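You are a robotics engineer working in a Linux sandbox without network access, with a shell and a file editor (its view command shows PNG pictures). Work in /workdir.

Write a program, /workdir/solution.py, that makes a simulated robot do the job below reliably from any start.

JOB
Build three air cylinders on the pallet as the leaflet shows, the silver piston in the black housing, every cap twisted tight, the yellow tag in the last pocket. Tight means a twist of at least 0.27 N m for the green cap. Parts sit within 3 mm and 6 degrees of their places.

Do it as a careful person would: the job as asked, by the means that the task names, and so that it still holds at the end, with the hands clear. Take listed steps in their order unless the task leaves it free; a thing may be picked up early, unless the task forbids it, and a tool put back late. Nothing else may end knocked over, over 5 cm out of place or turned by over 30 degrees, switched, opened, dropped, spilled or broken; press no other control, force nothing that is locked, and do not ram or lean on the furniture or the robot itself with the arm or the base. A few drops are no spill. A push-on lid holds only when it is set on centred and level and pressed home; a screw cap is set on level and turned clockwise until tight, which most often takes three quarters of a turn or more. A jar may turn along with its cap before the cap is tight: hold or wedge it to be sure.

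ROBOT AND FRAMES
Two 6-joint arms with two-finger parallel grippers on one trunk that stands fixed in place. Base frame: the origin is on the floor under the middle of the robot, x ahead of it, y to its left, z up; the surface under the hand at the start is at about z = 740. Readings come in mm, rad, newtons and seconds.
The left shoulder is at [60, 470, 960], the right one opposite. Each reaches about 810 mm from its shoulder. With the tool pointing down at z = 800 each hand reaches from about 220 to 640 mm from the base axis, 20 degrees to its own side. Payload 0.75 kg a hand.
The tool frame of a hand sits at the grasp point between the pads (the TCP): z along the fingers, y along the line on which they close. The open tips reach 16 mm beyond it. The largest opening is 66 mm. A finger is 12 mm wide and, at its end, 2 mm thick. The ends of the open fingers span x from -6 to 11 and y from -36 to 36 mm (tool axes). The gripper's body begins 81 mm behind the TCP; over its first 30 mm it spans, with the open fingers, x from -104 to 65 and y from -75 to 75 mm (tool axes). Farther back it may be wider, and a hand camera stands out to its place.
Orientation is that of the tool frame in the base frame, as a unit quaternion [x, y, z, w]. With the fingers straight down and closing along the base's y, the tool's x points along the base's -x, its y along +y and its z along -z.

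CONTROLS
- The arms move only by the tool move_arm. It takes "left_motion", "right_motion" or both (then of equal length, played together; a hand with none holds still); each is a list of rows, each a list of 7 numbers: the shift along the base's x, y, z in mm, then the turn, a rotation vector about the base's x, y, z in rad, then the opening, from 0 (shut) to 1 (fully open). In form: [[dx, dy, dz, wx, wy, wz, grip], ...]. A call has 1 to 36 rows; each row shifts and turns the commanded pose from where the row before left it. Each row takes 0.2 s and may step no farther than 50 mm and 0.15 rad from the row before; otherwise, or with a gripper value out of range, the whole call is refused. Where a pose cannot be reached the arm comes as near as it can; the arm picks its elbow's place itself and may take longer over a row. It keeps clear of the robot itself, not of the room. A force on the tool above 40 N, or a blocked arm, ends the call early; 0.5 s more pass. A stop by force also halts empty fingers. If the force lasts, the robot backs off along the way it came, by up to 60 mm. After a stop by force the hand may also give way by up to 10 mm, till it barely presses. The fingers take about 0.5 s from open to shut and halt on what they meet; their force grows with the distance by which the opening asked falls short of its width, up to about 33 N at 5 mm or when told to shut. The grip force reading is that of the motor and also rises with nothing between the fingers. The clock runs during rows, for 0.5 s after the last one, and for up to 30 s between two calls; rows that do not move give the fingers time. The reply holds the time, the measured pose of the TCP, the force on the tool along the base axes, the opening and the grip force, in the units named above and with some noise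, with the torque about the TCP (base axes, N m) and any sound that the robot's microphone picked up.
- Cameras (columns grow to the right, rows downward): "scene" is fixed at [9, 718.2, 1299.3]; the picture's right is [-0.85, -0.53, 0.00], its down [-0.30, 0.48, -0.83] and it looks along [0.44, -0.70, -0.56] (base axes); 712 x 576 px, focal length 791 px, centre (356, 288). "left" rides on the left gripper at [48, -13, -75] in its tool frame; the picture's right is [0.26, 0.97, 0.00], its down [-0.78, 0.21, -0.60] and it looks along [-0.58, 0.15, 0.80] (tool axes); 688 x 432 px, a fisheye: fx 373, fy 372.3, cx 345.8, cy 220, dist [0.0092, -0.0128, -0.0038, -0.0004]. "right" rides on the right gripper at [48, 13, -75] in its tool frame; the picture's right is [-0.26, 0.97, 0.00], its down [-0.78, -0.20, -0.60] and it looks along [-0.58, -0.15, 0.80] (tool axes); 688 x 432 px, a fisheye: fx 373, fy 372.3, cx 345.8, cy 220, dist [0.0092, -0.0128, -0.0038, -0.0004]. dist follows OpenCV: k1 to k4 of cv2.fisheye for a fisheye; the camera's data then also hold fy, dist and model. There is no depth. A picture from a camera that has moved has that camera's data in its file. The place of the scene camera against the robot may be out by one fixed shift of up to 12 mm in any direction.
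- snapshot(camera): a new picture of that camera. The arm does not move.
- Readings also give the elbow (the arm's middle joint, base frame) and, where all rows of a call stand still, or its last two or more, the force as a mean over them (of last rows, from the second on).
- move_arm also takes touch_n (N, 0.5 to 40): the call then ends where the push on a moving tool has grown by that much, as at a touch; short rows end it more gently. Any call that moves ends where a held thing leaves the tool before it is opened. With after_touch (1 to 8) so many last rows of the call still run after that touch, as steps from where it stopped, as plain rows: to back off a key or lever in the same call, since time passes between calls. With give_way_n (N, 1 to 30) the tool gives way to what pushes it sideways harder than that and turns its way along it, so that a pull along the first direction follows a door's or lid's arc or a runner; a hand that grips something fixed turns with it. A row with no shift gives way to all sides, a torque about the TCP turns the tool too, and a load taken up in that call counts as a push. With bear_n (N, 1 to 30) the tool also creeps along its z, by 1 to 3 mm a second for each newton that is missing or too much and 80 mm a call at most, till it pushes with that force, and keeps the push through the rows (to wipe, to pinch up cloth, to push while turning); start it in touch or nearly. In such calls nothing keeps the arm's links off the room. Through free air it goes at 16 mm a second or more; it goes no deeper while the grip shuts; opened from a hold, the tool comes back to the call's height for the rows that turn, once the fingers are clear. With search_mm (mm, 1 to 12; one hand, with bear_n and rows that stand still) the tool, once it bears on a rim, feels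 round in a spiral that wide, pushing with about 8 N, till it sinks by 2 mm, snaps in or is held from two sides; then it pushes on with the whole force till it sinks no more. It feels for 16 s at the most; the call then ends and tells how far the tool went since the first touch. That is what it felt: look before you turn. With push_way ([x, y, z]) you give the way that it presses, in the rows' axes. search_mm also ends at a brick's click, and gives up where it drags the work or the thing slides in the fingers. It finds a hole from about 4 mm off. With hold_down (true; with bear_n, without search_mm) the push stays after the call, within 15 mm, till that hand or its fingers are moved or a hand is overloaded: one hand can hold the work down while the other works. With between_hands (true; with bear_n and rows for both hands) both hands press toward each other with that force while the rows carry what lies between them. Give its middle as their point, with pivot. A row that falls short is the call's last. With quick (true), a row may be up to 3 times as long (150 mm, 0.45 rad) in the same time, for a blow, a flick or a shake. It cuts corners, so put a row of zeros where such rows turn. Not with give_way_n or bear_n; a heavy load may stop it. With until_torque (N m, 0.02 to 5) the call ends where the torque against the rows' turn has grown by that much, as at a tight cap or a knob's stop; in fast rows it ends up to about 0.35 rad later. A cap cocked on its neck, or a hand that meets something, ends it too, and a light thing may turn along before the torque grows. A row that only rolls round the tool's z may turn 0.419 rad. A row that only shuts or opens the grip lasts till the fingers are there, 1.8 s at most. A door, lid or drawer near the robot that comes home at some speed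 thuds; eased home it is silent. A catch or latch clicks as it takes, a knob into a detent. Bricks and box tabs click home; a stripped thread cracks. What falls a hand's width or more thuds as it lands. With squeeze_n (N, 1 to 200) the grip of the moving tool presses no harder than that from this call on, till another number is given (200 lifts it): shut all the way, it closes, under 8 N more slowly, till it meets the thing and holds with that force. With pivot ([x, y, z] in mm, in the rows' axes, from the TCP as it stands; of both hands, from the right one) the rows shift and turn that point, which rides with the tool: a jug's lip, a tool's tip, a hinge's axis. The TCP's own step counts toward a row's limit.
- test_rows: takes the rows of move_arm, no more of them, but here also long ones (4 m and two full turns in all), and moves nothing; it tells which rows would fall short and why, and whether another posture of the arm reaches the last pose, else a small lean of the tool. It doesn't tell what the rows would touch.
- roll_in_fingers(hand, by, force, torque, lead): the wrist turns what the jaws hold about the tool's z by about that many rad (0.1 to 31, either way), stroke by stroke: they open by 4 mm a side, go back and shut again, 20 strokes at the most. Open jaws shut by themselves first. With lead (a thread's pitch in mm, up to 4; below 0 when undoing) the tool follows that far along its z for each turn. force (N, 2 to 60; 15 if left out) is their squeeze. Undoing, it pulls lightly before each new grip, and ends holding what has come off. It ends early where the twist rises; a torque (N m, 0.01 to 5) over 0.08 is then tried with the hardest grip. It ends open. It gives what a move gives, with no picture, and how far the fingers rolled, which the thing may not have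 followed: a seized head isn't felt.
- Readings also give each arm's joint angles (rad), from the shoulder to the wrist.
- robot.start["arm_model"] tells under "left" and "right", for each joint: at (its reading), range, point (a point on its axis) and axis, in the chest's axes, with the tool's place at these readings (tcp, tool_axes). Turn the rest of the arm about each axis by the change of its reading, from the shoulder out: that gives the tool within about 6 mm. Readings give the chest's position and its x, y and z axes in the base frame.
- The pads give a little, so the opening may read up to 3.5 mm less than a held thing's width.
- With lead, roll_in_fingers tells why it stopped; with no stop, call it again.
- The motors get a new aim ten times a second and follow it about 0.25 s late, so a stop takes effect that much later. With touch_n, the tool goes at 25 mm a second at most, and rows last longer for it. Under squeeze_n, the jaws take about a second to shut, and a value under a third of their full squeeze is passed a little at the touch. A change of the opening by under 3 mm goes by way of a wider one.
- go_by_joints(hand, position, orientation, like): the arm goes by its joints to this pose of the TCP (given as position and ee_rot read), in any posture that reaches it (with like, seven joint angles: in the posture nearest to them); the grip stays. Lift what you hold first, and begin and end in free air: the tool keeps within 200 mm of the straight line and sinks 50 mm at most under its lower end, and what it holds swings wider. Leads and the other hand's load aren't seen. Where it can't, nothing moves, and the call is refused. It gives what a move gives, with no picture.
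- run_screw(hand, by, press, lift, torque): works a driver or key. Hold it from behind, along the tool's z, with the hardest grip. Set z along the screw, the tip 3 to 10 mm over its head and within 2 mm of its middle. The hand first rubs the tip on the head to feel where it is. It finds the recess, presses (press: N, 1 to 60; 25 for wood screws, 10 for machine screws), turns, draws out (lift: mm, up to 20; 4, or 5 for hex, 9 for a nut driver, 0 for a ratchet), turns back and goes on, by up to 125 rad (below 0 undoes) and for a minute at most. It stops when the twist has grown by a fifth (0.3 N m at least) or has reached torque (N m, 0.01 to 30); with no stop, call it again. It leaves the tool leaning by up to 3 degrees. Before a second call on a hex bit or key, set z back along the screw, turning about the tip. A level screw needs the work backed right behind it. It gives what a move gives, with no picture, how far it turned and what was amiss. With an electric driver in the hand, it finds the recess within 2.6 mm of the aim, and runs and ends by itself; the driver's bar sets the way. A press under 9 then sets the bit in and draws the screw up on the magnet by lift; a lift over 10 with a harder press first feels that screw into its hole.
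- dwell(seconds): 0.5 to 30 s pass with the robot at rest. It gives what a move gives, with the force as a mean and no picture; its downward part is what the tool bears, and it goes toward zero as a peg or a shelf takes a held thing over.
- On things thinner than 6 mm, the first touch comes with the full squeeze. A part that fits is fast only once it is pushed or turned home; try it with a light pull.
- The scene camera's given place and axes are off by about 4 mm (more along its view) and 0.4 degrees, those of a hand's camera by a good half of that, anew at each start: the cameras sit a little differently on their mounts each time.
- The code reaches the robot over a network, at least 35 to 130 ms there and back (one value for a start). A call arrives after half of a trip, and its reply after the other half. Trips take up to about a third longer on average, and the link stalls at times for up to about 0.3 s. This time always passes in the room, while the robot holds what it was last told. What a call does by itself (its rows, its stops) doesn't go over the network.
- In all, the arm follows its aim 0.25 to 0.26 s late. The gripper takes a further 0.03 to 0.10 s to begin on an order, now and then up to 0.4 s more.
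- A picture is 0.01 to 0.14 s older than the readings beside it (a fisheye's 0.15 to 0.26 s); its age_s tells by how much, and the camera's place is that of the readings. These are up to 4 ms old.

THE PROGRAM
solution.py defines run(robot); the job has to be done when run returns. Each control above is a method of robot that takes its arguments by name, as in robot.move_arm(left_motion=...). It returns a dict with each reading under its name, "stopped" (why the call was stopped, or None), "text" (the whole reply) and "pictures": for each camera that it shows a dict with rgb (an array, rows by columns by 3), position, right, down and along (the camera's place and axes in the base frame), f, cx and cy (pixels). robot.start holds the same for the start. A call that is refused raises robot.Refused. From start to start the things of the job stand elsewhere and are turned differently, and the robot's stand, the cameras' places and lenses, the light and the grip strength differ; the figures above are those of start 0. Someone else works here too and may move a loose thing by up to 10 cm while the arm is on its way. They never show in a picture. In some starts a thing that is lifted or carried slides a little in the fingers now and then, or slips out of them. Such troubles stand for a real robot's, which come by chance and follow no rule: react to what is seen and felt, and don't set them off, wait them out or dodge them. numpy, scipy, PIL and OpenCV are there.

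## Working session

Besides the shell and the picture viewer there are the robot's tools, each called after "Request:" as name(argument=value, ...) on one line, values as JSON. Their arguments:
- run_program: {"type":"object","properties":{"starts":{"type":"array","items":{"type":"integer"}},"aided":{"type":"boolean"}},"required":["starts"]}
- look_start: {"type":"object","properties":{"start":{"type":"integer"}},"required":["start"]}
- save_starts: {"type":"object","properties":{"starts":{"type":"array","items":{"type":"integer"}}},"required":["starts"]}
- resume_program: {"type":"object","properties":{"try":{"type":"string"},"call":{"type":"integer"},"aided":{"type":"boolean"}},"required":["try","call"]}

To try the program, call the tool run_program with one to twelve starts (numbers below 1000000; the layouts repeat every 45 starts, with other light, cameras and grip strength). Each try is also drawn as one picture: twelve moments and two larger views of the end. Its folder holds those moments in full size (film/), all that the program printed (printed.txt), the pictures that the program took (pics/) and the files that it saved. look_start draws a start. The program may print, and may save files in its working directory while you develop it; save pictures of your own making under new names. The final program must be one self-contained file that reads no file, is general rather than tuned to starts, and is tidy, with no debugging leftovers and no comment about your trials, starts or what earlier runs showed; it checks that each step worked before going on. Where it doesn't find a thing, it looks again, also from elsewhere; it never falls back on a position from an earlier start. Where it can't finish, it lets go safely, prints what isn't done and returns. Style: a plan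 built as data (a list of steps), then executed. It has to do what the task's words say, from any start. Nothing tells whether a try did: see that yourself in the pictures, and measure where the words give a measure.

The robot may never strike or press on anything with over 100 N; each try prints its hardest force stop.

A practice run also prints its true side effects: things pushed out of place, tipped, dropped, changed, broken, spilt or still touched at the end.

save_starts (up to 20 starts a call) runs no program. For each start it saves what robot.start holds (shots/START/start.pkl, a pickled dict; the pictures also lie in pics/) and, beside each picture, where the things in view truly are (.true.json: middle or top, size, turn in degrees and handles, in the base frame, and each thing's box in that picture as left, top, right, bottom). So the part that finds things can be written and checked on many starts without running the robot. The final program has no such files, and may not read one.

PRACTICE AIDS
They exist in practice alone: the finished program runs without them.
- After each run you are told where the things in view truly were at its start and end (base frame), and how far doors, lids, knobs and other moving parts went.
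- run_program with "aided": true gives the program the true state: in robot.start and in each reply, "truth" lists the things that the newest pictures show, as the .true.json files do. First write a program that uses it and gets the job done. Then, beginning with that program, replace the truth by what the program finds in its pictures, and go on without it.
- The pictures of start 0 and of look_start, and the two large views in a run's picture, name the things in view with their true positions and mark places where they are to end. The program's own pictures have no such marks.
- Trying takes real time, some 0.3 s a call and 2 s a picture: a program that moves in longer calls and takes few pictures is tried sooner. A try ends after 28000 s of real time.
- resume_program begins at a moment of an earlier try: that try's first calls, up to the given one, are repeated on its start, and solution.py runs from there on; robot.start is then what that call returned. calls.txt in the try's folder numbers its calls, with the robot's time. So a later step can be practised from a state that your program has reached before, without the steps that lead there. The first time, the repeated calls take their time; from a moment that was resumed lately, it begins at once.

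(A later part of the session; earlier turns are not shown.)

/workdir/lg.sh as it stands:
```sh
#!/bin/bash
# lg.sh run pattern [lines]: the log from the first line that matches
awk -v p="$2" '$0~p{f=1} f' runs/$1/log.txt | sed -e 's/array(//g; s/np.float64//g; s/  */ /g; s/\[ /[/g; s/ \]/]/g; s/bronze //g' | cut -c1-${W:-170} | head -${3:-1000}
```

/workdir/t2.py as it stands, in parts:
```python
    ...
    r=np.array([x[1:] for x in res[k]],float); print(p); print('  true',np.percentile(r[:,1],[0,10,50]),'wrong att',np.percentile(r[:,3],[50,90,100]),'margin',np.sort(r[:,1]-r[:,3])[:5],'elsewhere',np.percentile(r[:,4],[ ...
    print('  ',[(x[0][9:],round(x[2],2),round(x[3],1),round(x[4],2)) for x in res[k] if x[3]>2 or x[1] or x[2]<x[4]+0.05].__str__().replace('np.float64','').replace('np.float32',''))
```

Request:
run_program(starts=[2,6,9,11,0,1,4,5,3,7,8,13], aided=true)

```text
start 2: the program ran to its end; ended at 1119 s after 759 calls; force stops 0; side effects: none; picture: runs/036_start2/film.png
truly, at the start (base frame, mm): assembly pallet middle [425.0, 19.0, 757.0], turned -18.0 degrees; red housing middle [264.0, 2.0, 752.0], turned -120.0 degrees; black piston middle [277.0, -186.0, 750.0], turned 125.0 degrees; bronze spring middle [305.0, -137.0, 762.0], turned -84.0 degrees; black housing middle [243.0, -71.0, 752.0], turned -82.0 degrees; silver piston middle [324.0, -106.0, 750.0], turned 20.0 degrees; bronze spring middle [457.0, -198.0, 748.0], turned -18.0 degrees; silver housing middle [409.0, 240.0, 752.0], turned 172.0 degrees; black piston middle [266.0, 108.0, 750.0], turned -23.0 degrees; bronze spring middle [273.0, 69.0, 748.0], turned 26.0 degrees; yellow data tag middle [204.0, 130.0, 749.0], turned -96.0 degrees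; green cap middle [323.0, 158.0, 765.0], turned -91.0 degrees; green cap middle [395.0, 157.0, 765.0], turned -91.0 degrees; green cap middle [467.0, 155.0, 765.0], turned -91.0 degrees; piston holder middle [340.0, -145.0, 750.0], turned -90.0 degrees; cap holder middle [395.0, 157.0, 752.0], turned -91.0 degrees
truly, at the end (base frame, mm): assembly pallet middle [425.0, 19.0, 757.0], turned -18.0 degrees; red housing middle [378.0, 71.0, 783.0], turned -119.0 degrees; black piston middle [471.0, -32.0, 784.0], turned -25.0 degrees; bronze spring middle [471.0, -32.0, 786.0], turned 37.0 degrees; black housing middle [493.0, 33.0, 783.0], turned -23.0 degrees; silver piston middle [492.0, 33.0, 784.0], turned 12.0 degrees; bronze spring middle [492.0, 33.0, 786.0], turned -91.0 degrees; silver housing middle [471.0, -32.0, 783.0], turned 83.0 degrees; black piston middle [379.0, 70.0, 784.0], turned -18.0 degrees; bronze spring middle [377.0, 71.0, 786.0], turned 27.0 degrees; yellow data tag middle [358.0, 5.0, 780.0], turned -52.0 degrees; green cap middle [493.0, 33.0, 796.0], turned 99.0 degrees; green cap middle [471.0, -32.0, 796.0], turned 172.0 degrees; green cap middle [378.0, 71.0, 796.0], turned -119.0 degrees; red t-shirt middle [433.0, 368.0, 764.0]; piston holder middle [340.0, -145.0, 750.0], turned -90.0 degrees
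looking again for a black housing
looking again for a cylinder
the cap turns but does not take; trying again

start 6: the program ran to its end; ended at 1051 s after 670 calls; force stops 0; side effects: none; picture: runs/036_start6/film.png
truly, at the start (base frame, mm): assembly pallet middle [474.0, -2.0, 757.0], turned 141.0 degrees; red housing middle [302.0, 65.0, 752.0], turned 179.0 degrees; black piston middle [297.0, -190.0, 764.0], turned -13.0 degrees; bronze spring middle [566.0, -133.0, 748.0], turned -162.0 degrees; black housing middle [291.0, -64.0, 752.0], turned -1.0 degrees; silver piston middle [386.0, -205.0, 750.0], turned 31.0 degrees; bronze spring middle [544.0, 124.0, 748.0], turned 14.0 degrees; silver housing middle [412.0, 250.0, 752.0], turned -12.0 degrees; black piston middle [478.0, -187.0, 764.0], turned 116.0 degrees; bronze spring middle [370.0, -168.0, 762.0], turned -128.0 degrees; yellow data tag middle [330.0, 245.0, 749.0], turned -114.0 degrees; green cap middle [328.0, 159.0, 765.0], turned -91.0 degrees; green cap middle [400.0, 158.0, 765.0], turned -91.0 degrees; green cap middle [472.0, 156.0, 765.0], turned -91.0 degrees; cap holder middle [400.0, 158.0, 752.0], turned -91.0 degrees; piston holder middle [389.0, -172.0, 750.0], turned -90.0 degrees
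truly, at the end (base frame, mm): assembly pallet middle [474.0, -2.0, 757.0], turned 140.0 degrees; red housing middle [497.0, -67.0, 783.0], turned -136.0 degrees; yellow data tag middle [541.0, -14.0, 780.0], turned 170.0 degrees; green cap middle [497.0, -67.0, 796.0], turned 104.0 degrees; red t-shirt middle [483.0, 368.0, 764.0]; piston holder middle [389.0, -172.0, 750.0], turned -90.0 degrees; cap holder middle [399.0, 159.0, 752.0], turned -91.0 degrees
looking again for a spring

start 9: the program ran to its end; ended at 962 s after 600 calls; force stops 0; side effects: none; picture: runs/036_start9/film.png
truly, at the start (base frame, mm): assembly pallet middle [503.0, 27.0, 757.0], turned -94.0 degrees; red housing middle [370.0, 48.0, 752.0], turned 30.0 degrees; black piston middle [515.0, -168.0, 764.0], turned -118.0 degrees; bronze spring middle [342.0, 174.0, 748.0], turned 171.0 degrees; black housing middle [308.0, -67.0, 752.0], turned 83.0 degrees; silver piston middle [371.0, -187.0, 750.0], turned -127.0 degrees; bronze spring middle [550.0, -151.0, 762.0], turned -177.0 degrees; silver housing middle [287.0, 100.0, 752.0], turned -74.0 degrees; black piston middle [424.0, -213.0, 750.0], turned 8.0 degrees; bronze spring middle [569.0, -95.0, 748.0], turned 119.0 degrees; yellow data tag middle [281.0, 201.0, 749.0], turned -109.0 degrees; green cap middle [431.0, 183.0, 765.0], turned -90.0 degrees; green cap middle [503.0, 182.0, 765.0], turned -90.0 degrees; green cap middle [575.0, 182.0, 765.0], turned -90.0 degrees; piston holder middle [440.0, -145.0, 750.0], turned -90.0 degrees; cap holder middle [503.0, 182.0, 752.0], turned -90.0 degrees
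truly, at the end (base frame, mm): assembly pallet middle [506.0, 23.0, 757.0], turned -96.0 degrees; red housing middle [549.0, 78.0, 783.0], turned -3.0 degrees; black piston middle [548.0, 78.0, 784.0], turned -50.0 degrees; bronze spring middle [548.0, 77.0, 786.0], turned -61.0 degrees; black housing middle [536.0, -39.0, 783.0], turned 125.0 degrees; silver piston middle [536.0, -39.0, 784.0], turned 137.0 degrees; bronze spring middle [347.0, 7.0, 748.0], turned 66.0 degrees; silver housing middle [465.0, -32.0, 783.0], turned -77.0 degrees; black piston middle [465.0, -32.0, 784.0], turned -67.0 degrees; bronze spring middle [536.0, -38.0, 786.0], turned 134.0 degrees; yellow data tag middle [281.0, 201.0, 749.0], turned -109.0 degrees; green cap middle [431.0, 183.0, 765.0], turned -90.0 degrees; green cap middle [503.0, 182.0, 765.0], turned -90.0 degrees; green cap middle [575.0, 182.0, 765.0], turned -90.0 degrees; red t-shirt middle [533.0, 368.0, 764.0]; piston holder middle [440.0, -145.0, 750.0], turned -90.0 degrees
fit the black piston (back left pocket): the back left pocket is not to be seen
fit the black piston (back left pocket): the back left pocket is not to be seen
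fit the black piston (back left pocket): the black piston does not go in
fit the black piston (back left pocket): the back left pocket is not to be seen
fit the spring (back right pocket): the spring does not sit in its place
looking again for a spring
fit the spring (back right pocket): the back right pocket is not to be seen
fit the spring (back right pocket): the back right pocket is not to be seen
fit the spring (back right pocket): the back right pocket is not to be seen
fit the spring (back right pocket): the back right pocket is not to be seen
not done: fit the spring (back right pocket)
not done: fit the spring (front right pocket)
not done: fit the green cap (back left pocket)
not done: tighten the cylinder (back left pocket)
not done: fit the green cap (back right pocket)
not done: tighten the cylinder (back right pocket)
not done: fit the green cap (front right pocket)
not done: tighten the cylinder (front right pocket)
not done: fit the yellow tag (front left pocket)

start 11: the program ran to its end; ended at 1034 s after 714 calls; force stops 0; side effects: none; picture: runs/036_start11/film.png
truly, at the start (base frame, mm): assembly pallet middle [430.0, 10.0, 757.0], turned -90.0 degrees; red housing middle [329.0, -8.0, 752.0], turned 13.0 degrees; black piston middle [387.0, -200.0, 750.0], turned 124.0 degrees; bronze spring middle [541.0, 112.0, 748.0], turned 105.0 degrees; black housing middle [229.0, -65.0, 752.0], turned -88.0 degrees; silver piston middle [456.0, -130.0, 764.0], turned 48.0 degrees; bronze spring middle [562.0, -35.0, 748.0], turned 103.0 degrees; silver housing middle [265.0, 58.0, 752.0], turned -74.0 degrees; black piston middle [525.0, -48.0, 750.0], turned -96.0 degrees; bronze spring middle [306.0, 112.0, 748.0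], turned 174.0 degrees; yellow data tag middle [253.0, 171.0, 749.0], turned -92.0 degrees; green cap middle [329.0, 176.0, 765.0], turned -86.0 degrees; green cap middle [401.0, 181.0, 765.0], turned -86.0 degrees; green cap middle [473.0, 187.0, 765.0], turned -86.0 degrees; cap holder middle [401.0, 181.0, 752.0], turned -86.0 degrees; red t-shirt middle [483.0, 368.0, 764.0]
truly, at the end (base frame, mm): assembly pallet middle [428.0, 9.0, 757.0], turned -90.0 degrees; red housing middle [463.0, 68.0, 783.0], turned -136.0 degrees; black housing middle [464.0, -49.0, 783.0], turned 128.0 degrees; silver housing middle [393.0, -51.0, 783.0], turned -74.0 degrees; yellow data tag middle [393.0, 68.0, 780.0], turned -91.0 degrees; green cap middle [393.0, -51.0, 796.0], turned 168.0 degrees; green cap middle [464.0, -49.0, 796.0], turned 123.0 degrees; green cap middle [463.0, 68.0, 796.0], turned 85.0 degrees; red t-shirt middle [483.0, 368.0, 764.0]; cap holder middle [401.0, 182.0, 752.0], turned -85.0 degrees; piston holder middle [406.0, -139.0, 750.0], turned -92.0 degrees
tighten the cylinder (back left pocket): the cylinder is no longer under the hand
the cap turns but does not take; trying again

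start 0: the program ran to its end; ended at 430 s after 226 calls; force stops 0; side effects: none; picture: runs/036_start0/film.png
truly, at the start (base frame, mm): assembly pallet middle [409.0, 147.0, 757.0], turned -174.0 degrees; red housing middle [250.0, 102.0, 752.0], turned -1.0 degrees; black piston middle [398.0, -125.0, 744.0], turned -157.0 degrees; bronze spring middle [274.0, -1.0, 748.0], turned 20.0 degrees; black housing middle [208.0, 31.0, 752.0], turned -128.0 degrees; silver piston middle [364.0, -82.0, 764.0], turned -18.0 degrees; bronze spring middle [276.0, 161.0, 748.0], turned 18.0 degrees; silver housing middle [481.0, 17.0, 752.0], turned -8.0 degrees; black piston middle [245.0, 205.0, 750.0], turned -169.0 degrees; bronze spring middle [334.0, 22.0, 748.0], turned -30.0 degrees; yellow data tag middle [235.0, 280.0, 749.0], turned -121.0 degrees; green cap middle [353.0, 301.0, 765.0], turned -98.0 degrees; green cap middle [424.0, 290.0, 765.0], turned -98.0 degrees; green cap middle [496.0, 280.0, 765.0], turned -98.0 degrees; piston holder middle [310.0, -60.0, 750.0], turned -91.0 degrees; cap holder middle [424.0, 290.0, 752.0], turned -98.0 degrees
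truly, at the end (base frame, mm): assembly pallet middle [409.0, 146.0, 757.0], turned -174.0 degrees; red housing middle [471.0, 118.0, 783.0], turned -1.0 degrees; black piston middle [398.0, -125.0, 744.0], turned -157.0 degrees; bronze spring middle [274.0, -1.0, 748.0], turned 20.0 degrees; black housing middle [354.0, 105.0, 783.0], turned -112.0 degrees; silver piston middle [354.0, 106.0, 784.0], turned 35.0 degrees; bronze spring middle [276.0, 161.0, 748.0], turned 18.0 degrees; silver housing middle [346.0, 174.0, 783.0], turned 113.0 degrees; black piston middle [472.0, 118.0, 784.0], turned -126.0 degrees; bronze spring middle [334.0, 22.0, 748.0], turned -30.0 degrees; yellow data tag middle [235.0, 280.0, 749.0], turned -121.0 degrees; green cap middle [353.0, 301.0, 765.0], turned -98.0 degrees; green cap middle [424.0, 290.0, 765.0], turned -98.0 degrees; green cap middle [496.0, 280.0, 765.0], turned -98.0 degrees; red t-shirt middle [433.0, 468.0, 764.0]; cap holder middle [424.0, 290.0, 752.0], turned -98.0 degrees
looking again for a black piston
fit the black piston (front right pocket): the black piston is no longer under the hand
fit the black piston (front right pocket): the black piston is no longer under the hand
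fit the black piston (front right pocket): the black piston is no longer under the hand
fit the black piston (front right pocket): the black piston is no longer under the hand
fit the black piston (front right pocket): the black piston is no longer under the hand
not done: fit the black piston (front right pocket)
not done: fit the spring (back left pocket)
not done: fit the spring (back right pocket)
not done: fit the spring (front right pocket)
not done: fit the green cap (back left pocket)
not done: tighten the cylinder (back left pocket)
not done: fit the green cap (back right pocket)
not done: tighten the cylinder (back right pocket)
not done: fit the green cap (front right pocket)
not done: tighten the cylinder (front right pocket)
not done: fit the yellow tag (front left pocket)

start 1: the program ran to its end; ended at 1329 s after 925 calls; force stops 0; side effects: none; picture: runs/036_start1/film.png
truly, at the start (base frame, mm): assembly pallet middle [416.0, -98.0, 757.0], turned -89.0 degrees; red housing middle [306.0, -75.0, 752.0], turned -101.0 degrees; black piston middle [449.0, -309.0, 747.0], turned -158.0 degrees; bronze spring middle [573.0, -164.0, 748.0], turned -54.0 degrees; black housing middle [296.0, -149.0, 752.0], turned -62.0 degrees; silver piston middle [574.0, -229.0, 750.0], turned -107.0 degrees; bronze spring middle [494.0, -205.0, 747.0], turned 14.0 degrees; silver housing middle [532.0, -75.0, 752.0], turned -64.0 degrees; black piston middle [302.0, -13.0, 750.0], turned 55.0 degrees; bronze spring middle [357.0, -302.0, 748.0], turned -97.0 degrees; yellow data tag middle [250.0, 67.0, 749.0], turned -61.0 degrees; green cap middle [386.0, 121.0, 765.0], turned -121.0 degrees; green cap middle [447.0, 84.0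, 765.0], turned -121.0 degrees; green cap middle [509.0, 48.0, 765.0], turned -121.0 degrees; cap holder middle [447.0, 84.0, 752.0], turned -121.0 degrees; piston holder middle [392.0, -260.0, 750.0], turned -82.0 degrees
truly, at the end (base frame, mm): assembly pallet middle [416.0, -98.0, 757.0], turned -88.0 degrees; red housing middle [448.0, -38.0, 783.0], turned 80.0 degrees; black housing middle [453.0, -155.0, 783.0], turned 43.0 degrees; silver housing middle [383.0, -157.0, 783.0], turned 38.0 degrees; yellow data tag middle [379.0, -38.0, 780.0], turned -62.0 degrees; green cap middle [453.0, -155.0, 796.0], turned 18.0 degrees; green cap middle [448.0, -38.0, 796.0], turned 127.0 degrees; green cap middle [383.0, -157.0, 796.0], turned -87.0 degrees; piston holder middle [392.0, -260.0, 750.0], turned -82.0 degrees; red t-shirt middle [483.0, 268.0, 764.0]; cap holder middle [447.0, 85.0, 752.0], turned -121.0 degrees
looking again for a silver piston
fit the silver piston (back right pocket): the back right pocket is not to be seen
the cap turns but does not take; trying again
the cap turns but does not take; trying again
the cap turns but does not take; trying again

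start 4: the program ran to its end; ended at 1168 s after 759 calls; force stops 0; side effects: none; picture: runs/036_start4/film.png
truly, at the start (base frame, mm): assembly pallet middle [407.0, 161.0, 757.0], turned -80.0 degrees; red housing middle [215.0, 119.0, 752.0], turned -78.0 degrees; black piston middle [210.0, 5.0, 764.0], turned -90.0 degrees; bronze spring middle [380.0, -39.0, 748.0], turned -32.0 degrees; black housing middle [288.0, 102.0, 752.0], turned 83.0 degrees; silver piston middle [473.0, -59.0, 746.0], turned 173.0 degrees; bronze spring middle [270.0, 225.0, 748.0], turned -178.0 degrees; silver housing middle [221.0, 225.0, 752.0], turned -97.0 degrees; black piston middle [296.0, -53.0, 747.0], turned -14.0 degrees; bronze spring middle [516.0, -25.0, 748.0], turned 105.0 degrees; yellow data tag middle [230.0, 352.0, 749.0], turned -104.0 degrees; green cap middle [308.0, 314.0, 765.0], turned -77.0 degrees; green cap middle [378.0, 330.0, 765.0], turned -77.0 degrees; green cap middle [448.0, 346.0, 765.0], turned -77.0 degrees; piston holder middle [340.0, 5.0, 750.0], turned -90.0 degrees; cap holder middle [378.0, 330.0, 752.0], turned -77.0 degrees
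truly, at the end (base frame, mm): assembly pallet middle [409.0, 158.0, 757.0], turned -79.0 degrees; red housing middle [433.0, 222.0, 783.0], turned -50.0 degrees; black piston middle [433.0, 222.0, 784.0], turned -61.0 degrees; black housing middle [456.0, 106.0, 783.0], turned 82.0 degrees; silver housing middle [387.0, 92.0, 783.0], turned -96.0 degrees; black piston middle [386.0, 93.0, 784.0], turned -119.0 degrees; bronze spring middle [386.0, 93.0, 786.0], turned 134.0 degrees; yellow data tag middle [364.0, 209.0, 780.0], turned -104.0 degrees; green cap middle [387.0, 92.0, 796.0], turned -96.0 degrees; green cap middle [433.0, 222.0, 796.0], turned 177.0 degrees; green cap middle [456.0, 106.0, 796.0], turned 106.0 degrees; cap holder middle [378.0, 330.0, 752.0], turned -77.0 degrees; red t-shirt middle [433.0, 518.0, 764.0]; white breadboard middle [510.0, -523.0, 746.0], turned -90.0 degrees
fit the silver piston (back right pocket): the silver piston looks different from each side
looking again for a silver piston
the cap turns but does not take; trying again

start 5: the program ran to its end; ended at 1400 s after 966 calls; force stops 0; side effects: none; picture: runs/036_start5/film.png
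truly, at the start (base frame, mm): assembly pallet middle [451.0, 12.0, 757.0], turned -97.0 degrees; red housing middle [280.0, 43.0, 752.0], turned 14.0 degrees; black piston middle [476.0, -108.0, 750.0], turned -14.0 degrees; bronze spring middle [393.0, -85.0, 747.0], turned -179.0 degrees; black housing middle [296.0, -64.0, 752.0], turned 134.0 degrees; silver piston middle [412.0, -216.0, 746.0], turned 174.0 degrees; bronze spring middle [321.0, -202.0, 748.0], turned 80.0 degrees; silver housing middle [333.0, 104.0, 752.0], turned -88.0 degrees; black piston middle [377.0, -191.0, 750.0], turned -89.0 degrees; bronze spring middle [551.0, -111.0, 748.0], turned 169.0 degrees; yellow data tag middle [580.0, 81.0, 749.0], turned 76.0 degrees; green cap middle [345.0, 204.0, 765.0], turned -88.0 degrees; green cap middle [417.0, 207.0, 765.0], turned -88.0 degrees; green cap middle [489.0, 209.0, 765.0], turned -88.0 degrees; cap holder middle [417.0, 207.0, 752.0], turned -88.0 degrees; piston holder middle [390.0, -145.0, 750.0], turned -90.0 degrees
truly, at the end (base frame, mm): assembly pallet middle [452.0, 14.0, 757.0], turned -97.0 degrees; red housing middle [493.0, 69.0, 783.0], turned -54.0 degrees; black housing middle [479.0, -49.0, 783.0], turned 161.0 degrees; silver housing middle [410.0, -40.0, 783.0], turned -74.0 degrees; yellow data tag middle [425.0, 77.0, 780.0], turned 91.0 degrees; green cap middle [410.0, -40.0, 796.0], turned 5.0 degrees; green cap middle [493.0, 69.0, 796.0], turned 70.0 degrees; green cap middle [479.0, -49.0, 796.0], turned -89.0 degrees; red t-shirt middle [483.0, 368.0, 764.0]; cap holder middle [417.0, 207.0, 752.0], turned -88.0 degrees; piston holder middle [390.0, -145.0, 750.0], turned -90.0 degrees
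the cap is not to be seen; trying again
the cap is not to be seen; trying again
the cap is not to be seen; trying again
tighten the cylinder (back left pocket): the cap is not to be seen
the fingers may be turning against the housing; trying again
the fingers may be turning against the housing; trying again
tighten the cylinder (back right pocket): the cylinder is no longer under the hand
the cap turns but does not take; trying again

start 3: the program ran to its end; ended at 988 s after 649 calls; force stops 0; side effects: none; picture: runs/036_start3/film.png
truly, at the start (base frame, mm): assembly pallet middle [421.0, -45.0, 757.0], turned -86.0 degrees; red housing middle [435.0, 192.0, 752.0], turned 164.0 degrees; black piston middle [320.0, -123.0, 750.0], turned -121.0 degrees; bronze spring middle [536.0, -201.0, 748.0], turned -22.0 degrees; black housing middle [257.0, -130.0, 752.0], turned -91.0 degrees; silver piston middle [492.0, -259.0, 750.0], turned -138.0 degrees; bronze spring middle [518.0, 13.0, 748.0], turned -26.0 degrees; silver housing middle [274.0, -51.0, 752.0], turned 124.0 degrees; black piston middle [447.0, -202.0, 764.0], turned 53.0 degrees; bronze spring middle [542.0, -62.0, 748.0], turned -1.0 degrees; yellow data tag middle [244.0, 49.0, 749.0], turned -125.0 degrees; green cap middle [359.0, 100.0, 765.0], turned -93.0 degrees; green cap middle [431.0, 96.0, 765.0], turned -93.0 degrees; green cap middle [503.0, 93.0, 765.0], turned -93.0 degrees; piston holder middle [374.0, -209.0, 750.0], turned -96.0 degrees; cap holder middle [431.0, 96.0, 752.0], turned -93.0 degrees
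truly, at the end (base frame, mm): assembly pallet middle [421.0, -45.0, 757.0], turned -86.0 degrees; red housing middle [452.0, 16.0, 783.0], turned -59.0 degrees; black piston middle [451.0, 17.0, 784.0], turned 69.0 degrees; bronze spring middle [450.0, 16.0, 786.0], turned -68.0 degrees; black housing middle [461.0, -102.0, 783.0], turned -62.0 degrees; silver piston middle [461.0, -102.0, 784.0], turned 108.0 degrees; bronze spring middle [390.0, -104.0, 786.0], turned -6.0 degrees; silver housing middle [390.0, -107.0, 783.0], turned 110.0 degrees; bronze spring middle [461.0, -101.0, 786.0], turned 104.0 degrees; yellow data tag middle [383.0, 12.0, 780.0], turned 55.0 degrees; green cap middle [461.0, -102.0, 796.0], turned -60.0 degrees; green cap middle [390.0, -107.0, 796.0], turned 110.0 degrees; green cap middle [452.0, 16.0, 796.0], turned 143.0 degrees; red t-shirt middle [483.0, 318.0, 764.0]; piston holder middle [374.0, -209.0, 750.0], turned -96.0 degrees; cap holder middle [431.0, 96.0, 752.0], turned -93.0 degrees

start 7: the program ran to its end; ended at 933 s after 574 calls; force stops 0; side effects: none; picture: runs/036_start7/film.png
truly, at the start (base frame, mm): assembly pallet middle [430.0, 7.0, 757.0], turned -93.0 degrees; red housing middle [550.0, -28.0, 752.0], turned 53.0 degrees; black piston middle [331.0, 19.0, 750.0], turned -12.0 degrees; bronze spring middle [332.0, 101.0, 748.0], turned -93.0 degrees; black housing middle [266.0, 63.0, 752.0], turned 64.0 degrees; silver piston middle [423.0, -202.0, 750.0], turned 155.0 degrees; bronze spring middle [565.0, -104.0, 748.0], turned 56.0 degrees; silver housing middle [248.0, -24.0, 752.0], turned -82.0 degrees; black piston middle [289.0, -190.0, 750.0], turned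 12.0 degrees; bronze spring middle [334.0, -136.0, 762.0], turned 3.0 degrees; yellow data tag middle [565.0, 70.0, 749.0], turned 120.0 degrees; green cap middle [313.0, 160.0, 765.0], turned -76.0 degrees; green cap middle [383.0, 178.0, 765.0], turned -76.0 degrees; green cap middle [453.0, 195.0, 765.0], turned -76.0 degrees; piston holder middle [390.0, -145.0, 750.0], turned -90.0 degrees; cap holder middle [383.0, 178.0, 752.0], turned -76.0 degrees
truly, at the end (base frame, mm): assembly pallet middle [431.0, 7.0, 757.0], turned -93.0 degrees; red housing middle [468.0, 65.0, 783.0], turned 55.0 degrees; black piston middle [467.0, 66.0, 784.0], turned -71.0 degrees; bronze spring middle [469.0, 64.0, 786.0], turned 12.0 degrees; bronze spring middle [309.0, 2.0, 748.0], turned -77.0 degrees; yellow data tag middle [565.0, 70.0, 749.0], turned 120.0 degrees; green cap middle [313.0, 160.0, 765.0], turned -76.0 degrees; green cap middle [383.0, 178.0, 765.0], turned -76.0 degrees; green cap middle [453.0, 195.0, 765.0], turned -76.0 degrees; red t-shirt middle [483.0, 368.0, 764.0]; cap holder middle [383.0, 178.0, 752.0], turned -76.0 degrees; piston holder middle [390.0, -145.0, 750.0], turned -90.0 degrees
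the right hand does not make out the pallet; trying again
looking again for a black piston
fit the black piston (back left pocket): the back left pocket is not to be seen
fit the spring (back right pocket): the spring does not sit in its place
looking again for a spring
fit the spring (back right pocket): the back right pocket is not to be seen
fit the spring (back right pocket): the back right pocket is not to be seen
fit the spring (back right pocket): the back right pocket is not to be seen
fit the spring (back right pocket): the spring does not go in
not done: fit the spring (back right pocket)
not done: fit the spring (front right pocket)
not done: fit the green cap (back left pocket)
not done: tighten the cylinder (back left pocket)
not done: fit the green cap (back right pocket)
not done: tighten the cylinder (back right pocket)
not done: fit the green cap (front right pocket)
not done: tighten the cylinder (front right pocket)
not done: fit the yellow tag (front left pocket)

start 8: the program ran to its end; ended at 1142 s after 774 calls; force stops 0; side effects: none; picture: runs/036_start8/film.png
truly, at the start (base frame, mm): assembly pallet middle [450.0, 113.0, 757.0], turned -92.0 degrees; red housing middle [302.0, 123.0, 752.0], turned -100.0 degrees; black piston middle [290.0, -29.0, 750.0], turned 46.0 degrees; bronze spring middle [564.0, -56.0, 748.0], turned 10.0 degrees; black housing middle [238.0, 47.0, 752.0], turned -74.0 degrees; silver piston middle [512.0, -3.0, 750.0], turned -25.0 degrees; bronze spring middle [340.0, 186.0, 748.0], turned -157.0 degrees; silver housing middle [228.0, 149.0, 752.0], turned -78.0 degrees; black piston middle [442.0, -43.0, 764.0], turned -48.0 degrees; bronze spring middle [342.0, 51.0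, 748.0], turned -101.0 degrees; yellow data tag middle [267.0, 267.0, 749.0], turned -84.0 degrees; green cap middle [396.0, 275.0, 765.0], turned -73.0 degrees; green cap middle [465.0, 295.0, 765.0], turned -73.0 degrees; green cap middle [534.0, 316.0, 765.0], turned -73.0 degrees; cap holder middle [465.0, 295.0, 752.0], turned -73.0 degrees; red t-shirt middle [483.0, 468.0, 764.0]
truly, at the end (base frame, mm): assembly pallet middle [451.0, 111.0, 757.0], turned -91.0 degrees; red housing middle [488.0, 170.0, 783.0], turned -98.0 degrees; black piston middle [488.0, 170.0, 784.0], turned 162.0 degrees; black housing middle [485.0, 52.0, 783.0], turned 138.0 degrees; silver housing middle [415.0, 52.0, 783.0], turned -70.0 degrees; yellow data tag middle [419.0, 171.0, 780.0], turned -84.0 degrees; green cap middle [488.0, 170.0, 796.0], turned -98.0 degrees; green cap middle [485.0, 52.0, 796.0], turned 9.0 degrees; green cap middle [415.0, 52.0, 796.0], turned 49.0 degrees; red t-shirt middle [483.0, 468.0, 764.0]; cap holder middle [464.0, 296.0, 752.0], turned -73.0 degrees; white breadboard middle [560.0, -573.0, 746.0], turned -90.0 degrees; piston holder middle [363.0, -68.0, 750.0], turned -89.0 degrees
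fit the black piston (back left pocket): the back left pocket is not to be seen
fit the black piston (front right pocket): the black piston is no longer under the hand
looking again for a black piston
the cap turns but does not take; trying again

start 13: the program ran to its end; ended at 1382 s after 908 calls; force stops 0; side effects: none; picture: runs/036_start13/film.png
truly, at the start (base frame, mm): assembly pallet middle [458.0, -65.0, 757.0], turned -91.0 degrees; red housing middle [310.0, -33.0, 752.0], turned -87.0 degrees; black piston middle [411.0, -259.0, 750.0], turned 67.0 degrees; bronze spring middle [553.0, -33.0, 748.0], turned -55.0 degrees; black housing middle [242.0, -41.0, 752.0], turned -5.0 degrees; silver piston middle [365.0, -157.0, 750.0], turned -135.0 degrees; bronze spring middle [475.0, -249.0, 748.0], turned 25.0 degrees; silver housing middle [298.0, 46.0, 752.0], turned 102.0 degrees; black piston middle [312.0, -195.0, 764.0], turned -90.0 degrees; bronze spring middle [342.0, -233.0, 748.0], turned 149.0 degrees; yellow data tag middle [287.0, 180.0, 749.0], turned -86.0 degrees; green cap middle [409.0, 72.0, 765.0], turned -92.0 degrees; green cap middle [481.0, 69.0, 765.0], turned -92.0 degrees; green cap middle [553.0, 66.0, 765.0], turned -92.0 degrees; piston holder middle [390.0, -195.0, 750.0], turned -90.0 degrees; cap holder middle [481.0, 69.0, 752.0], turned -92.0 degrees
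truly, at the end (base frame, mm): assembly pallet middle [462.0, -63.0, 757.0], turned -88.0 degrees; red housing middle [496.0, -2.0, 783.0], turned -156.0 degrees; black housing middle [498.0, -121.0, 783.0], turned -16.0 degrees; bronze spring middle [494.0, -3.0, 786.0], turned -23.0 degrees; silver housing middle [429.0, -122.0, 783.0], turned 91.0 degrees; black piston middle [495.0, -1.0, 784.0], turned 171.0 degrees; yellow data tag middle [425.0, -4.0, 780.0], turned 19.0 degrees; green cap middle [496.0, -2.0, 796.0], turned 82.0 degrees; green cap middle [498.0, -121.0, 796.0], turned 101.0 degrees; green cap middle [429.0, -122.0, 796.0], turned 94.0 degrees; red t-shirt middle [483.0, 318.0, 764.0]; piston holder middle [390.0, -195.0, 750.0], turned -90.0 degrees
fit the silver piston (back right pocket): the back right pocket is not to be seen
fit the silver piston (back right pocket): the back right pocket is not to be seen
fit the black piston (front right pocket): the black piston does not go in
the cap turns but does not take; trying again
```

```bash
cd /workdir; for s in 2 6 11 1 4 5 3 8 13; do echo "--- $s"; grep -E "TWIST|check cylinder|^done|GAVE" runs/036_start$s/log.txt | sed -e 's/array(//g; s/np.float64//g; s/  */ /g' | cut -c1-190; done
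```

```text
--- 2
386 TWIST 3 5 2 1 4 -3 1 7 11 12 17 21 26 28 30 55 
415 check cylinder (52, 52) 0.75 76 76 [-1.23 -0.39 -0.11 -0.74 0.39 -0. ] 1.00 THETA 60 dz 13 tilt 0 0 housing yaw -119.0
527 TWIST 4 6 2 6 5 6 7 10 12 12 18 22 26 30 29 43 45 66 
552 check cylinder None 0.73 74 76 [ 1.12 -1.22 -0.08 0.12 0.13 0. ] 1.00 THETA 58 dz 13 tilt 0 0 housing yaw -23.0
653 TWIST no stop 6 2 3 3 6 2 3 4 2 3 6 8 3 6 5 3 7 9 6 7 2 3 6 10 10 12 4 -1 7 6 9 10 6 4
706 TWIST 3 7 4 5 7 3 9 9 7 7 7 6 9 16 25 27 23 33 37 51 
731 check cylinder None 0.71 76 76 [ 1.3 1.81 0.14 -0.09 0.34 0. ] 1.00 THETA -29 dz 13 tilt 0 0 housing yaw 83.0
done call 759 sim 1119 real 2322
--- 6
369 TWIST 8 5 3 3 4 1 8 5 11 11 19 20 28 27 31 57 
393 check cylinder (50, 50) 0.74 75 76 [ 0.25 0.52 0.01 -0.64 0.38 -0. ] 1.00 THETA 59 dz 13 tilt 0 0 housing yaw -136.0
492 TWIST 0 2 6 3 4 3 6 4 10 14 15 23 27 29 29 52 
518 check cylinder None 0.72 72 72 [-0.52 0.64 0.43 -0.18 0.49 -0. ] 1.00 THETA 60 dz 13 tilt 0 0 housing yaw 15.0
601 TWIST 1 0 3 -2 2 8 1 8 13 9 20 22 30 34 33 53 
647 check cylinder (48, 48) 0.71 74 76 [-0.72 0.18 -0.27 0.93 0.08 -0. ] 1.00 THETA 59 dz 13 tilt 0 0 housing yaw 156.0
done call 670 sim 1051 real 2116
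--- 11
371 TWIST no stop 3 2 4 7 -1 0 3 5 4 5 4 4 7 4 7 4 4 2 3 4 3 1 5 6 6 4 1 6 3 1 2 4 2 2
424 TWIST -1 5 2 5 5 7 9 7 12 11 18 18 21 27 24 44 33 29 40 60 
456 check cylinder None 0.72 75 76 [-1.14 -1.59 -0.21 -0.03 0.78 -0. ] 1.00 THETA 80 dz 13 tilt 0 0 housing yaw -135.0
543 TWIST 5 3 3 5 2 7 6 5 7 14 15 20 21 28 30 53 
569 check cylinder (53, 53) 0.73 74 76 [ 0.44 1.09 0.16 -0.02 0.1 0. ] 1.00 THETA 65 dz 13 tilt 0 0 housing yaw 128.0
661 TWIST 2 6 6 4 4 2 6 1 10 12 20 21 23 33 30 41 26 27 49 
687 check cylinder (61, 70) 0.74 73 76 [-1.05 -0.75 0.46 0.35 0.93 0. ] 1.00 THETA 58 dz 13 tilt 0 0 housing yaw -74.0
done call 714 sim 1034 real 2141
--- 1
453 TWIST 4 -0 4 8 2 2 0 4 -0 4 -0 1 4 3 7 9 8 4 9 9 12 13 11 14 20 34 33 29 46 54 
480 check cylinder None 0.73 74 76 [-0.77 -0.24 0.06 0.09 0.71 -0. ] 1.00 THETA 13 dz 13 tilt 0 0 housing yaw 80.0
582 TWIST no stop 3 -3 3 2 4 5 3 1 -0 1 2 3 -1 0 -0 -1 -0 4 0 4 0 4 2 6 4 6 1 3 2 6 4 9 10 4
649 TWIST no stop 3 4 5 3 2 3 -2 -3 2 -1 4 1 6 5 4 3 7 6 5 4 2 4 6 2 2 5 4 5 1 3 8 1 8 7
724 TWIST no stop 11 8 6 5 4 3 5 1 5 8 7 4 5 11 5 5 8 5 6 2 7 8 4 -1 4 6 6 10 7 9 14 10 9 10
768 TWIST 14 9 19 15 24 26 25 29 37 52 40 31 48 60 
794 check cylinder None 0.73 75 76 [-0.84 0.96 -0.41 0.87 1.34 -0. ] 1.00 THETA 85 dz 13 tilt 0 0 housing yaw 43.0
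873 TWIST 9 6 -1 6 7 4 7 4 7 13 16 22 28 28 30 40 51 
902 check cylinder (74, 74) 0.73 76 76 [ 0.25 0.81 -0.25 0.78 0.86 0. ] 1.00 THETA 65 dz 13 tilt 0 0 housing yaw 38.0
done call 925 sim 1329 real 2814
--- 4
428 TWIST no stop -2 1 5 2 2 1 -0 -1 -0 2 1 1 2 2 1 -2 1 2 2 2 1 3 6 1 5 -1 2 4 3 2 4 0 -1 7
477 TWIST 6 2 6 -1 6 1 7 3 9 9 15 22 26 24 32 35 57 
504 check cylinder (41, 41) 0.74 75 76 [ 0. -0.76 -0.56 -1.17 -0.2 -0. ] 1.00 THETA 73 dz 13 tilt 0 0 housing yaw -50.0
591 TWIST -1 1 3 -2 1 2 3 -2 4 15 61 
626 check cylinder None 0.73 74 76 [ 0.85 -0.79 0.56 0.68 0.82 0. ] 1.00 THETA 35 dz 13 tilt 0 0 housing yaw 81.0
706 TWIST 8 7 4 -0 5 3 6 7 11 14 17 21 26 30 29 50 
737 check cylinder None 0.74 75 76 [ 1.22 -1.87 0.49 -1.31 0.18 0. ] 1.00 THETA 60 dz 13 tilt 0 0 housing yaw -96.0
done call 759 sim 1168 real 2335
--- 5
415 TWIST 9 8 8 9 3 4 7 9 9 10 14 24 22 32 34 29 33 36 47 59 
537 TWIST 34 58 62 
551 TWIST 32 48 62 
566 TWIST 28 47 65 
596 check cylinder None 0.73 76 76 [-0.62 -0.45 -0.05 0.01 0.56 -0. ] 1.00 THETA 56 dz 13 tilt 0 0 housing yaw -54.0
720 TWIST no stop 6 1 4 8 3 5 5 6 3 8 7 3 3 7 7 2 7 9 5 7 3 7 6 4 9 2 2 4 4 4 6 4 5 7
775 TWIST 7 7 3 6 2 5 6 11 15 16 17 20 26 28 34 38 49 
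805 check cylinder None 0.71 72 76 [ 0.45 -0.74 0.62 -0.14 0.33 0. ] 1.00 THETA 70 dz 13 tilt 0 0 housing yaw 161.0
908 TWIST 6 6 4 0 1 1 2 0 3 0 4 2 4 6 8 2 9 5 6 12 12 16 23 31 26 31 54 
938 check cylinder None 0.72 72 76 [ 0.37 2.02 0.46 1.18 0.03 -0. ] 1.00 THETA -19 dz 13 tilt 0 0 housing yaw -74.0
done call 966 sim 1400 real 2821
--- 3
354 TWIST 6 2 -0 3 1 2 3 1 -3 2 5 8 9 4 8 6 5 4 8 14 14 22 25 29 31 42 29 33 46 
380 check cylinder (38, 40) 0.73 75 76 [ 0.15 -0.83 0.16 0.57 -0.07 0. ] 1.00 THETA -21 dz 13 tilt 0 0 housing yaw -58.0
473 TWIST 0 4 2 4 4 8 5 5 9 13 17 20 24 28 22 29 33 47 
501 check cylinder (67, 67) 0.74 76 76 [ 0.68 0.45 -0.08 0.06 -0.26 0. ] 1.00 THETA 58 dz 13 tilt 0 0 housing yaw -62.0
596 TWIST 5 3 3 7 7 7 5 4 7 14 17 21 21 26 31 43 39 41 32 23 33 45 52 
622 check cylinder (62, 62) 0.74 76 76 [ 0.14 0.18 0.48 -0.06 0.44 0. ] 1.00 THETA 60 dz 13 tilt 0 0 housing yaw 110.0
done call 649 sim 988 real 2118
--- 8
426 TWIST 4 5 2 7 5 2 7 6 11 13 18 21 27 28 29 50 
451 check cylinder None 0.74 75 76 [-0.02 -0.78 -0.77 -0.6 1.3 0. ] 1.00 THETA 60 dz 13 tilt 0 0 housing yaw -98.0
556 TWIST no stop 1 1 -2 -3 1 7 4 0 2 2 8 3 4 7 2 0 1 3 4 6 6 4 4 5 1 -4 1 0 3 -0 0 5 3 2
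606 TWIST 4 0 9 5 6 15 13 14 21 29 29 28 62 
633 check cylinder None 0.72 76 76 [-0.59 0.28 0.16 0.42 0.75 0. ] 1.00 THETA 69 dz 13 tilt 0 0 housing yaw 138.0
718 TWIST 6 4 3 4 5 4 4 2 10 12 17 19 29 26 31 35 36 43 54 
746 check cylinder None 0.72 72 76 [ 1.23 -1.49 0.57 0.83 -0.41 -0. ] 1.00 THETA 61 dz 13 tilt 0 0 housing yaw -70.0
done call 774 sim 1142 real 2330
--- 13
515 TWIST 5 5 1 7 -1 4 3 7 9 10 15 18 29 28 25 53 
543 check cylinder (44, 49) 0.72 74 76 [ 0.35 0.48 -0.39 0.08 0.39 -0. ] 1.00 THETA 61 dz 13 tilt 0 0 housing yaw -156.0
651 TWIST 2 4 5 -0 9 4 1 -1 8 13 15 21 22 30 27 66 
683 check cylinder (31, 31) 0.73 71 76 [-1.07 -0.91 0.16 0.5 -0.13 0. ] 1.00 THETA 63 dz 13 tilt 0 0 housing yaw -16.0
797 TWIST no stop -1 2 5 5 7 3 4 7 -1 5 15 14 5 1 3 4 5 12 10 11 6 1 2 8 1 7 1 1 0 6 7 4 7 5
851 TWIST 4 3 6 5 8 11 19 20 25 28 32 44 52 
879 check cylinder (61, 61) 0.74 74 76 [ 0.49 0.74 -0.02 0.2 0.66 0. ] 1.00 THETA 57 dz 13 tilt 0 0 housing yaw 91.0
done call 908 sim 1382 real 2790
```

View /workdir/runs/036_start2/film.png

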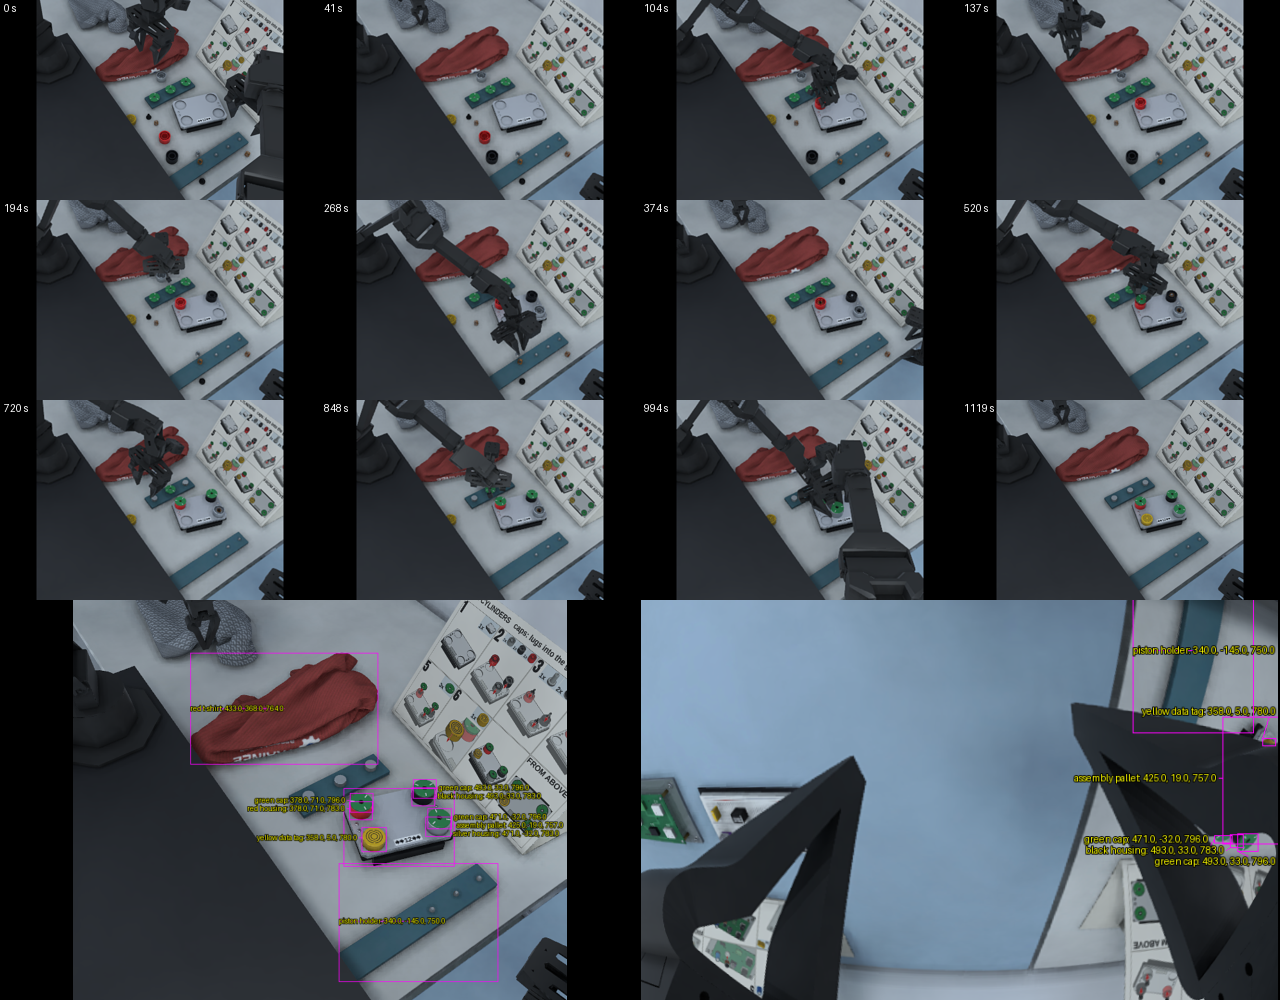

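```bash
cd /workdir; W=200 ./lg.sh 036_start4 "tighten the cylinder .back right" 45; cat rp.py mont.py; ls runs/036_start4 runs/036_start4/film; ls runs/036_start4/pics | tail -5
```

```text
===== tighten the cylinder (back right pocket) call 527 sim 839 real 1662
527 plan cylinder 0.2 left [-75. 0. -75. 0.] None
 sight cylinder 0.68 ([452.33, 108.64, 785.4]), [-0.81, -0.81, 0.]), 0) spring [453, 108, 786] y-34.0 t0 | black housing [454, 107, 783] y81.0 t0 | silver piston [453, 108, 784] y44.0 t0 | green cap [
 refine 52 76 [-0.01 0.42 1.03 -0. 0.02 0.] [452.32 109.06 786.43]
 refine 46 76 [0.19 0.09 0.38 -0. 0.02 0.] [452.52 109.15 786.81]
533 pick error [-0.82 0.52 -0.24] opening 53.0
534 shut 38.7 [2.85 0.03 32.86]
 held cylinder 0.47 40 48 [-0.02 -1.23 -0.6 1.96 0.44 0.01] [2.83 -1.2 32.27]
541 side 51 74 [-1. 2.31 1.71 0.61 -0.13 -0.]
543 side 51 74 [0.15 -0.88 0.18 0.14 0.06 -0.]
545 side error [0.17 0.32 -0.79] proud 1.4
551 cylinder 0.74 76 76 [-0.66 0.04 2.95 0.41 0.95 -0.] THETA -2 dz 15 tilt 0 4 housing yaw 163.0
558 cylinder 0.72 67 76 [-1.32 -0.3 2.87 -0.48 1.21 0.] THETA -2 dz 15 tilt 0 4 housing yaw 163.0
558 regrip error [1.33 -0.26 0.49]
559 shut 38.8
564 cylinder 0.73 73 76 [-1.38 -1.06 2.75 -1.84 1.97 -0.] THETA -2 dz 15 tilt 0 4 housing yaw 163.0
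572 cylinder 0.73 71 76 [-1.13 -0.93 2.74 -1.5 1.68 -0.] THETA -2 dz 15 tilt 0 4 housing yaw 163.0
572 regrip error [0.78 -0.57 1.05]
578 cylinder 0.72 75 76 [-1.09 -1.21 2.82 -1.9 1.67 -0.] THETA -2 dz 15 tilt 0 4 housing yaw 163.0
578 regrip error [-0.18 0.23 0.1]
579 shut 38.3
591 TWIST -1 1 3 -2 1 2 3 -2 4 15 61 
596 cylinder 0.74 74 76 [-0.22 0.55 0.42 0.65 -0.02 0.] THETA 35 dz 13 tilt 1 1 housing yaw 163.0
599 cylinder 0.73 70 73 [-0.08 0.88 0.32 1.12 -0.12 0.] THETA 35 dz 13 tilt 1 1 housing yaw 163.0
599 regrip error [0.77 -0.29 0.01]
600 shut 39.0
 pocket None 0.50 47 47 [-0.23 0.68 1.16] [407.6 161.26 280.82]
 held cylinder 0.51 51 51 [-0.03 -0.22 -0.15 -0.58 0.03 -0.] [4.23 -0.16 34.25]
 lined True [-0.43 0.3 0.]
 sunk [-0.82 0.85 -0.8] [-6.1 5.3 5.]
610 pushed cylinder depth 4.0 [1.65 -1.35 -1.55] [-10.7 9.9 6.8] tips -4.9 lean -0
 pocket None 0.47 45 45 [0.09 -0.14 1.51] [407.6 161.26 280.82]
 held cylinder 0.49 50 51 [0.03 0.02 -0.03 -0.06 0.03 -0.] [4.26 -0.14 34.21]
 lined True [-0.34 -0.12 0.]
 sunk [-1.04 0.44 -1.08] [-4. 4.4 3.9]
620 pushed cylinder depth 4.0 [0.62 -0.82 -4.48] [-5.4 4.5 4.] tips -7.9 lean -0
626 check cylinder None 0.73 74 76 [0.85 -0.79 0.56 0.68 0.82 0.] 1.00 THETA 35 dz 13 tilt 0 0 housing yaw 81.0
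===== fit the green cap (front right pocket) call 626 sim 981 real 1976
626 plan green cap 1.3 left [-0. -10. -135. -10.] None
 sight green cap 0.75 ([305.8 , 314.88, 765.]), [-0.81, -0.81, 0.]), 0) green cap [308, 314, 765] y-77.0 t0
 refine 72 72 [0.1 0.11 -0.07 0. 0. -0.] [305.9 314.98 764.93]
 marks 63 1.89
 refine 72 72 [0.13 0.06 -0.59 -0.01 0. -0.] [306.03 315.05 764.34]
 marks 63 2.07
633 pick error [0.21 -0.15 0.19] opening 51.1
"""rp.py: replays a recorded try offline through the current program; hooks get called on the way"""
import lib, dev, sys, numpy as np
from lib import *
from mont import *
def replay(run,upto=10**6,quiet=True):
    out=[]
    dev.log=(lambda *a: None) if quiet else print
    def start(robot): dev.R=dev.Rec(None,(run,upto),save=False); return dev.R
    dev.start=start
    try: lib.run(None)
    except dev.End: pass
def draw(v,kind,frame,r=45,k=4,im=None,c=None,colour=(0,255,0)):
    c=v.project(kind.middle(frame)).astype(int) if c is None else c
    im=crop(v.rgb[...,::-1].copy(),*c,r,k,1.15,0.75) if im is None else im
    for p in projected_outline(v,kind.outline(carry(inverse(frame),v.eye)),frame)[1]:
        cv2.circle(im,tuple(np.int32(((p-c+r+0.5)*k-0.5)*16)),14,colour,-1,cv2.LINE_AA,4)
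    return im
import pickle,glob
KIND={k.name:k for k in(RED_HOUSING,BLACK_HOUSING,SILVER_HOUSING,BLACK_PISTON,SILVER_PISTON,CAP,SPRING,TAG,CYLINDER)}
def kept(pattern,tag=None,kind=None):
    for f in sorted(glob.glob(f'/workdir/runs/{pattern}/kept.pkl')):
        fh=open(f,'rb')
        while True:
            try: t,n,d,k,truth=pickle.load(fh)
            except EOFError: break
            if (tag and t not in tag) or (kind and k.get('kind') not in kind): continue
            rgb=cv2.imdecode(d['rgb'],1); c=d['camera']
            v=View(dict(rgb=rgb,right=c[:3,0],down=c[:3,1],along=c[:3,2],position=c[:3,3],f=d['focal'][0],fy=d['focal'][1],cx=d['centre'][0],cy=d['centre'][1],dist=d['dist']))
            v.free=np.unpackbits(d['free']).reshape(rgb.shape[:2]).astype(bool); v.tool=d['tool']; v.n=n; v.run=f.split('/')[-2]; v.tag=t; v.truth=truth; v.k=k
            yield v
import sys,cv2,numpy as np
def mont(files,out,cols=3,scale=1.0,labels=None):
    ims=[]
    for i,f in enumerate(files):
        im=cv2.imread(f) if isinstance(f,str) else f.copy()
        if scale!=1: im=cv2.resize(im,None,fx=scale,fy=scale,interpolation=cv2.INTER_AREA if scale<1 else cv2.INTER_CUBIC)
        if labels: cv2.putText(im,str(labels[i]),(5,18),0,0.6,(0,255,255),2)
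        ims.append(im)
    h=max(i.shape[0] for i in ims); w=max(i.shape[1] for i in ims)
    rows=(len(ims)+cols-1)//cols
    M=np.zeros((rows*h,cols*w,3),np.uint8)
    for i,im in enumerate(ims):
        M[i//cols*h:i//cols*h+im.shape[0],i%cols*w:i%cols*w+im.shape[1]]=im
    cv2.imwrite(out,M)
def crop(f,cx,cy,r,k=5,gain=1.0,gamma=1.0):
    im=cv2.imread(f) if isinstance(f,str) else f
    im=cv2.copyMakeBorder(im,r,r,r,r,cv2.BORDER_CONSTANT)[int(cy):int(cy)+2*r,int(cx):int(cx)+2*r]
    im=cv2.resize(im,None,fx=k,fy=k,interpolation=cv2.INTER_CUBIC)
    return np.clip(255*(im/255*gain)**gamma,0,255).astype(np.uint8)
runs/036_start4:
calls.txt
film
film.png
kept.pkl
log.txt
pics
printed.txt
rec.pkl
solution.py

runs/036_start4/film:
00_0s.png
01_40s.png
02_106s.png
03_137s.png
04_197s.png
05_282s.png
06_406s.png
07_558s.png
08_769s.png
09_900s.png
10_1052s.png
11_1168s.png
794_left.png
801_left.json
801_left.png
811_left.json
811_left.png
```

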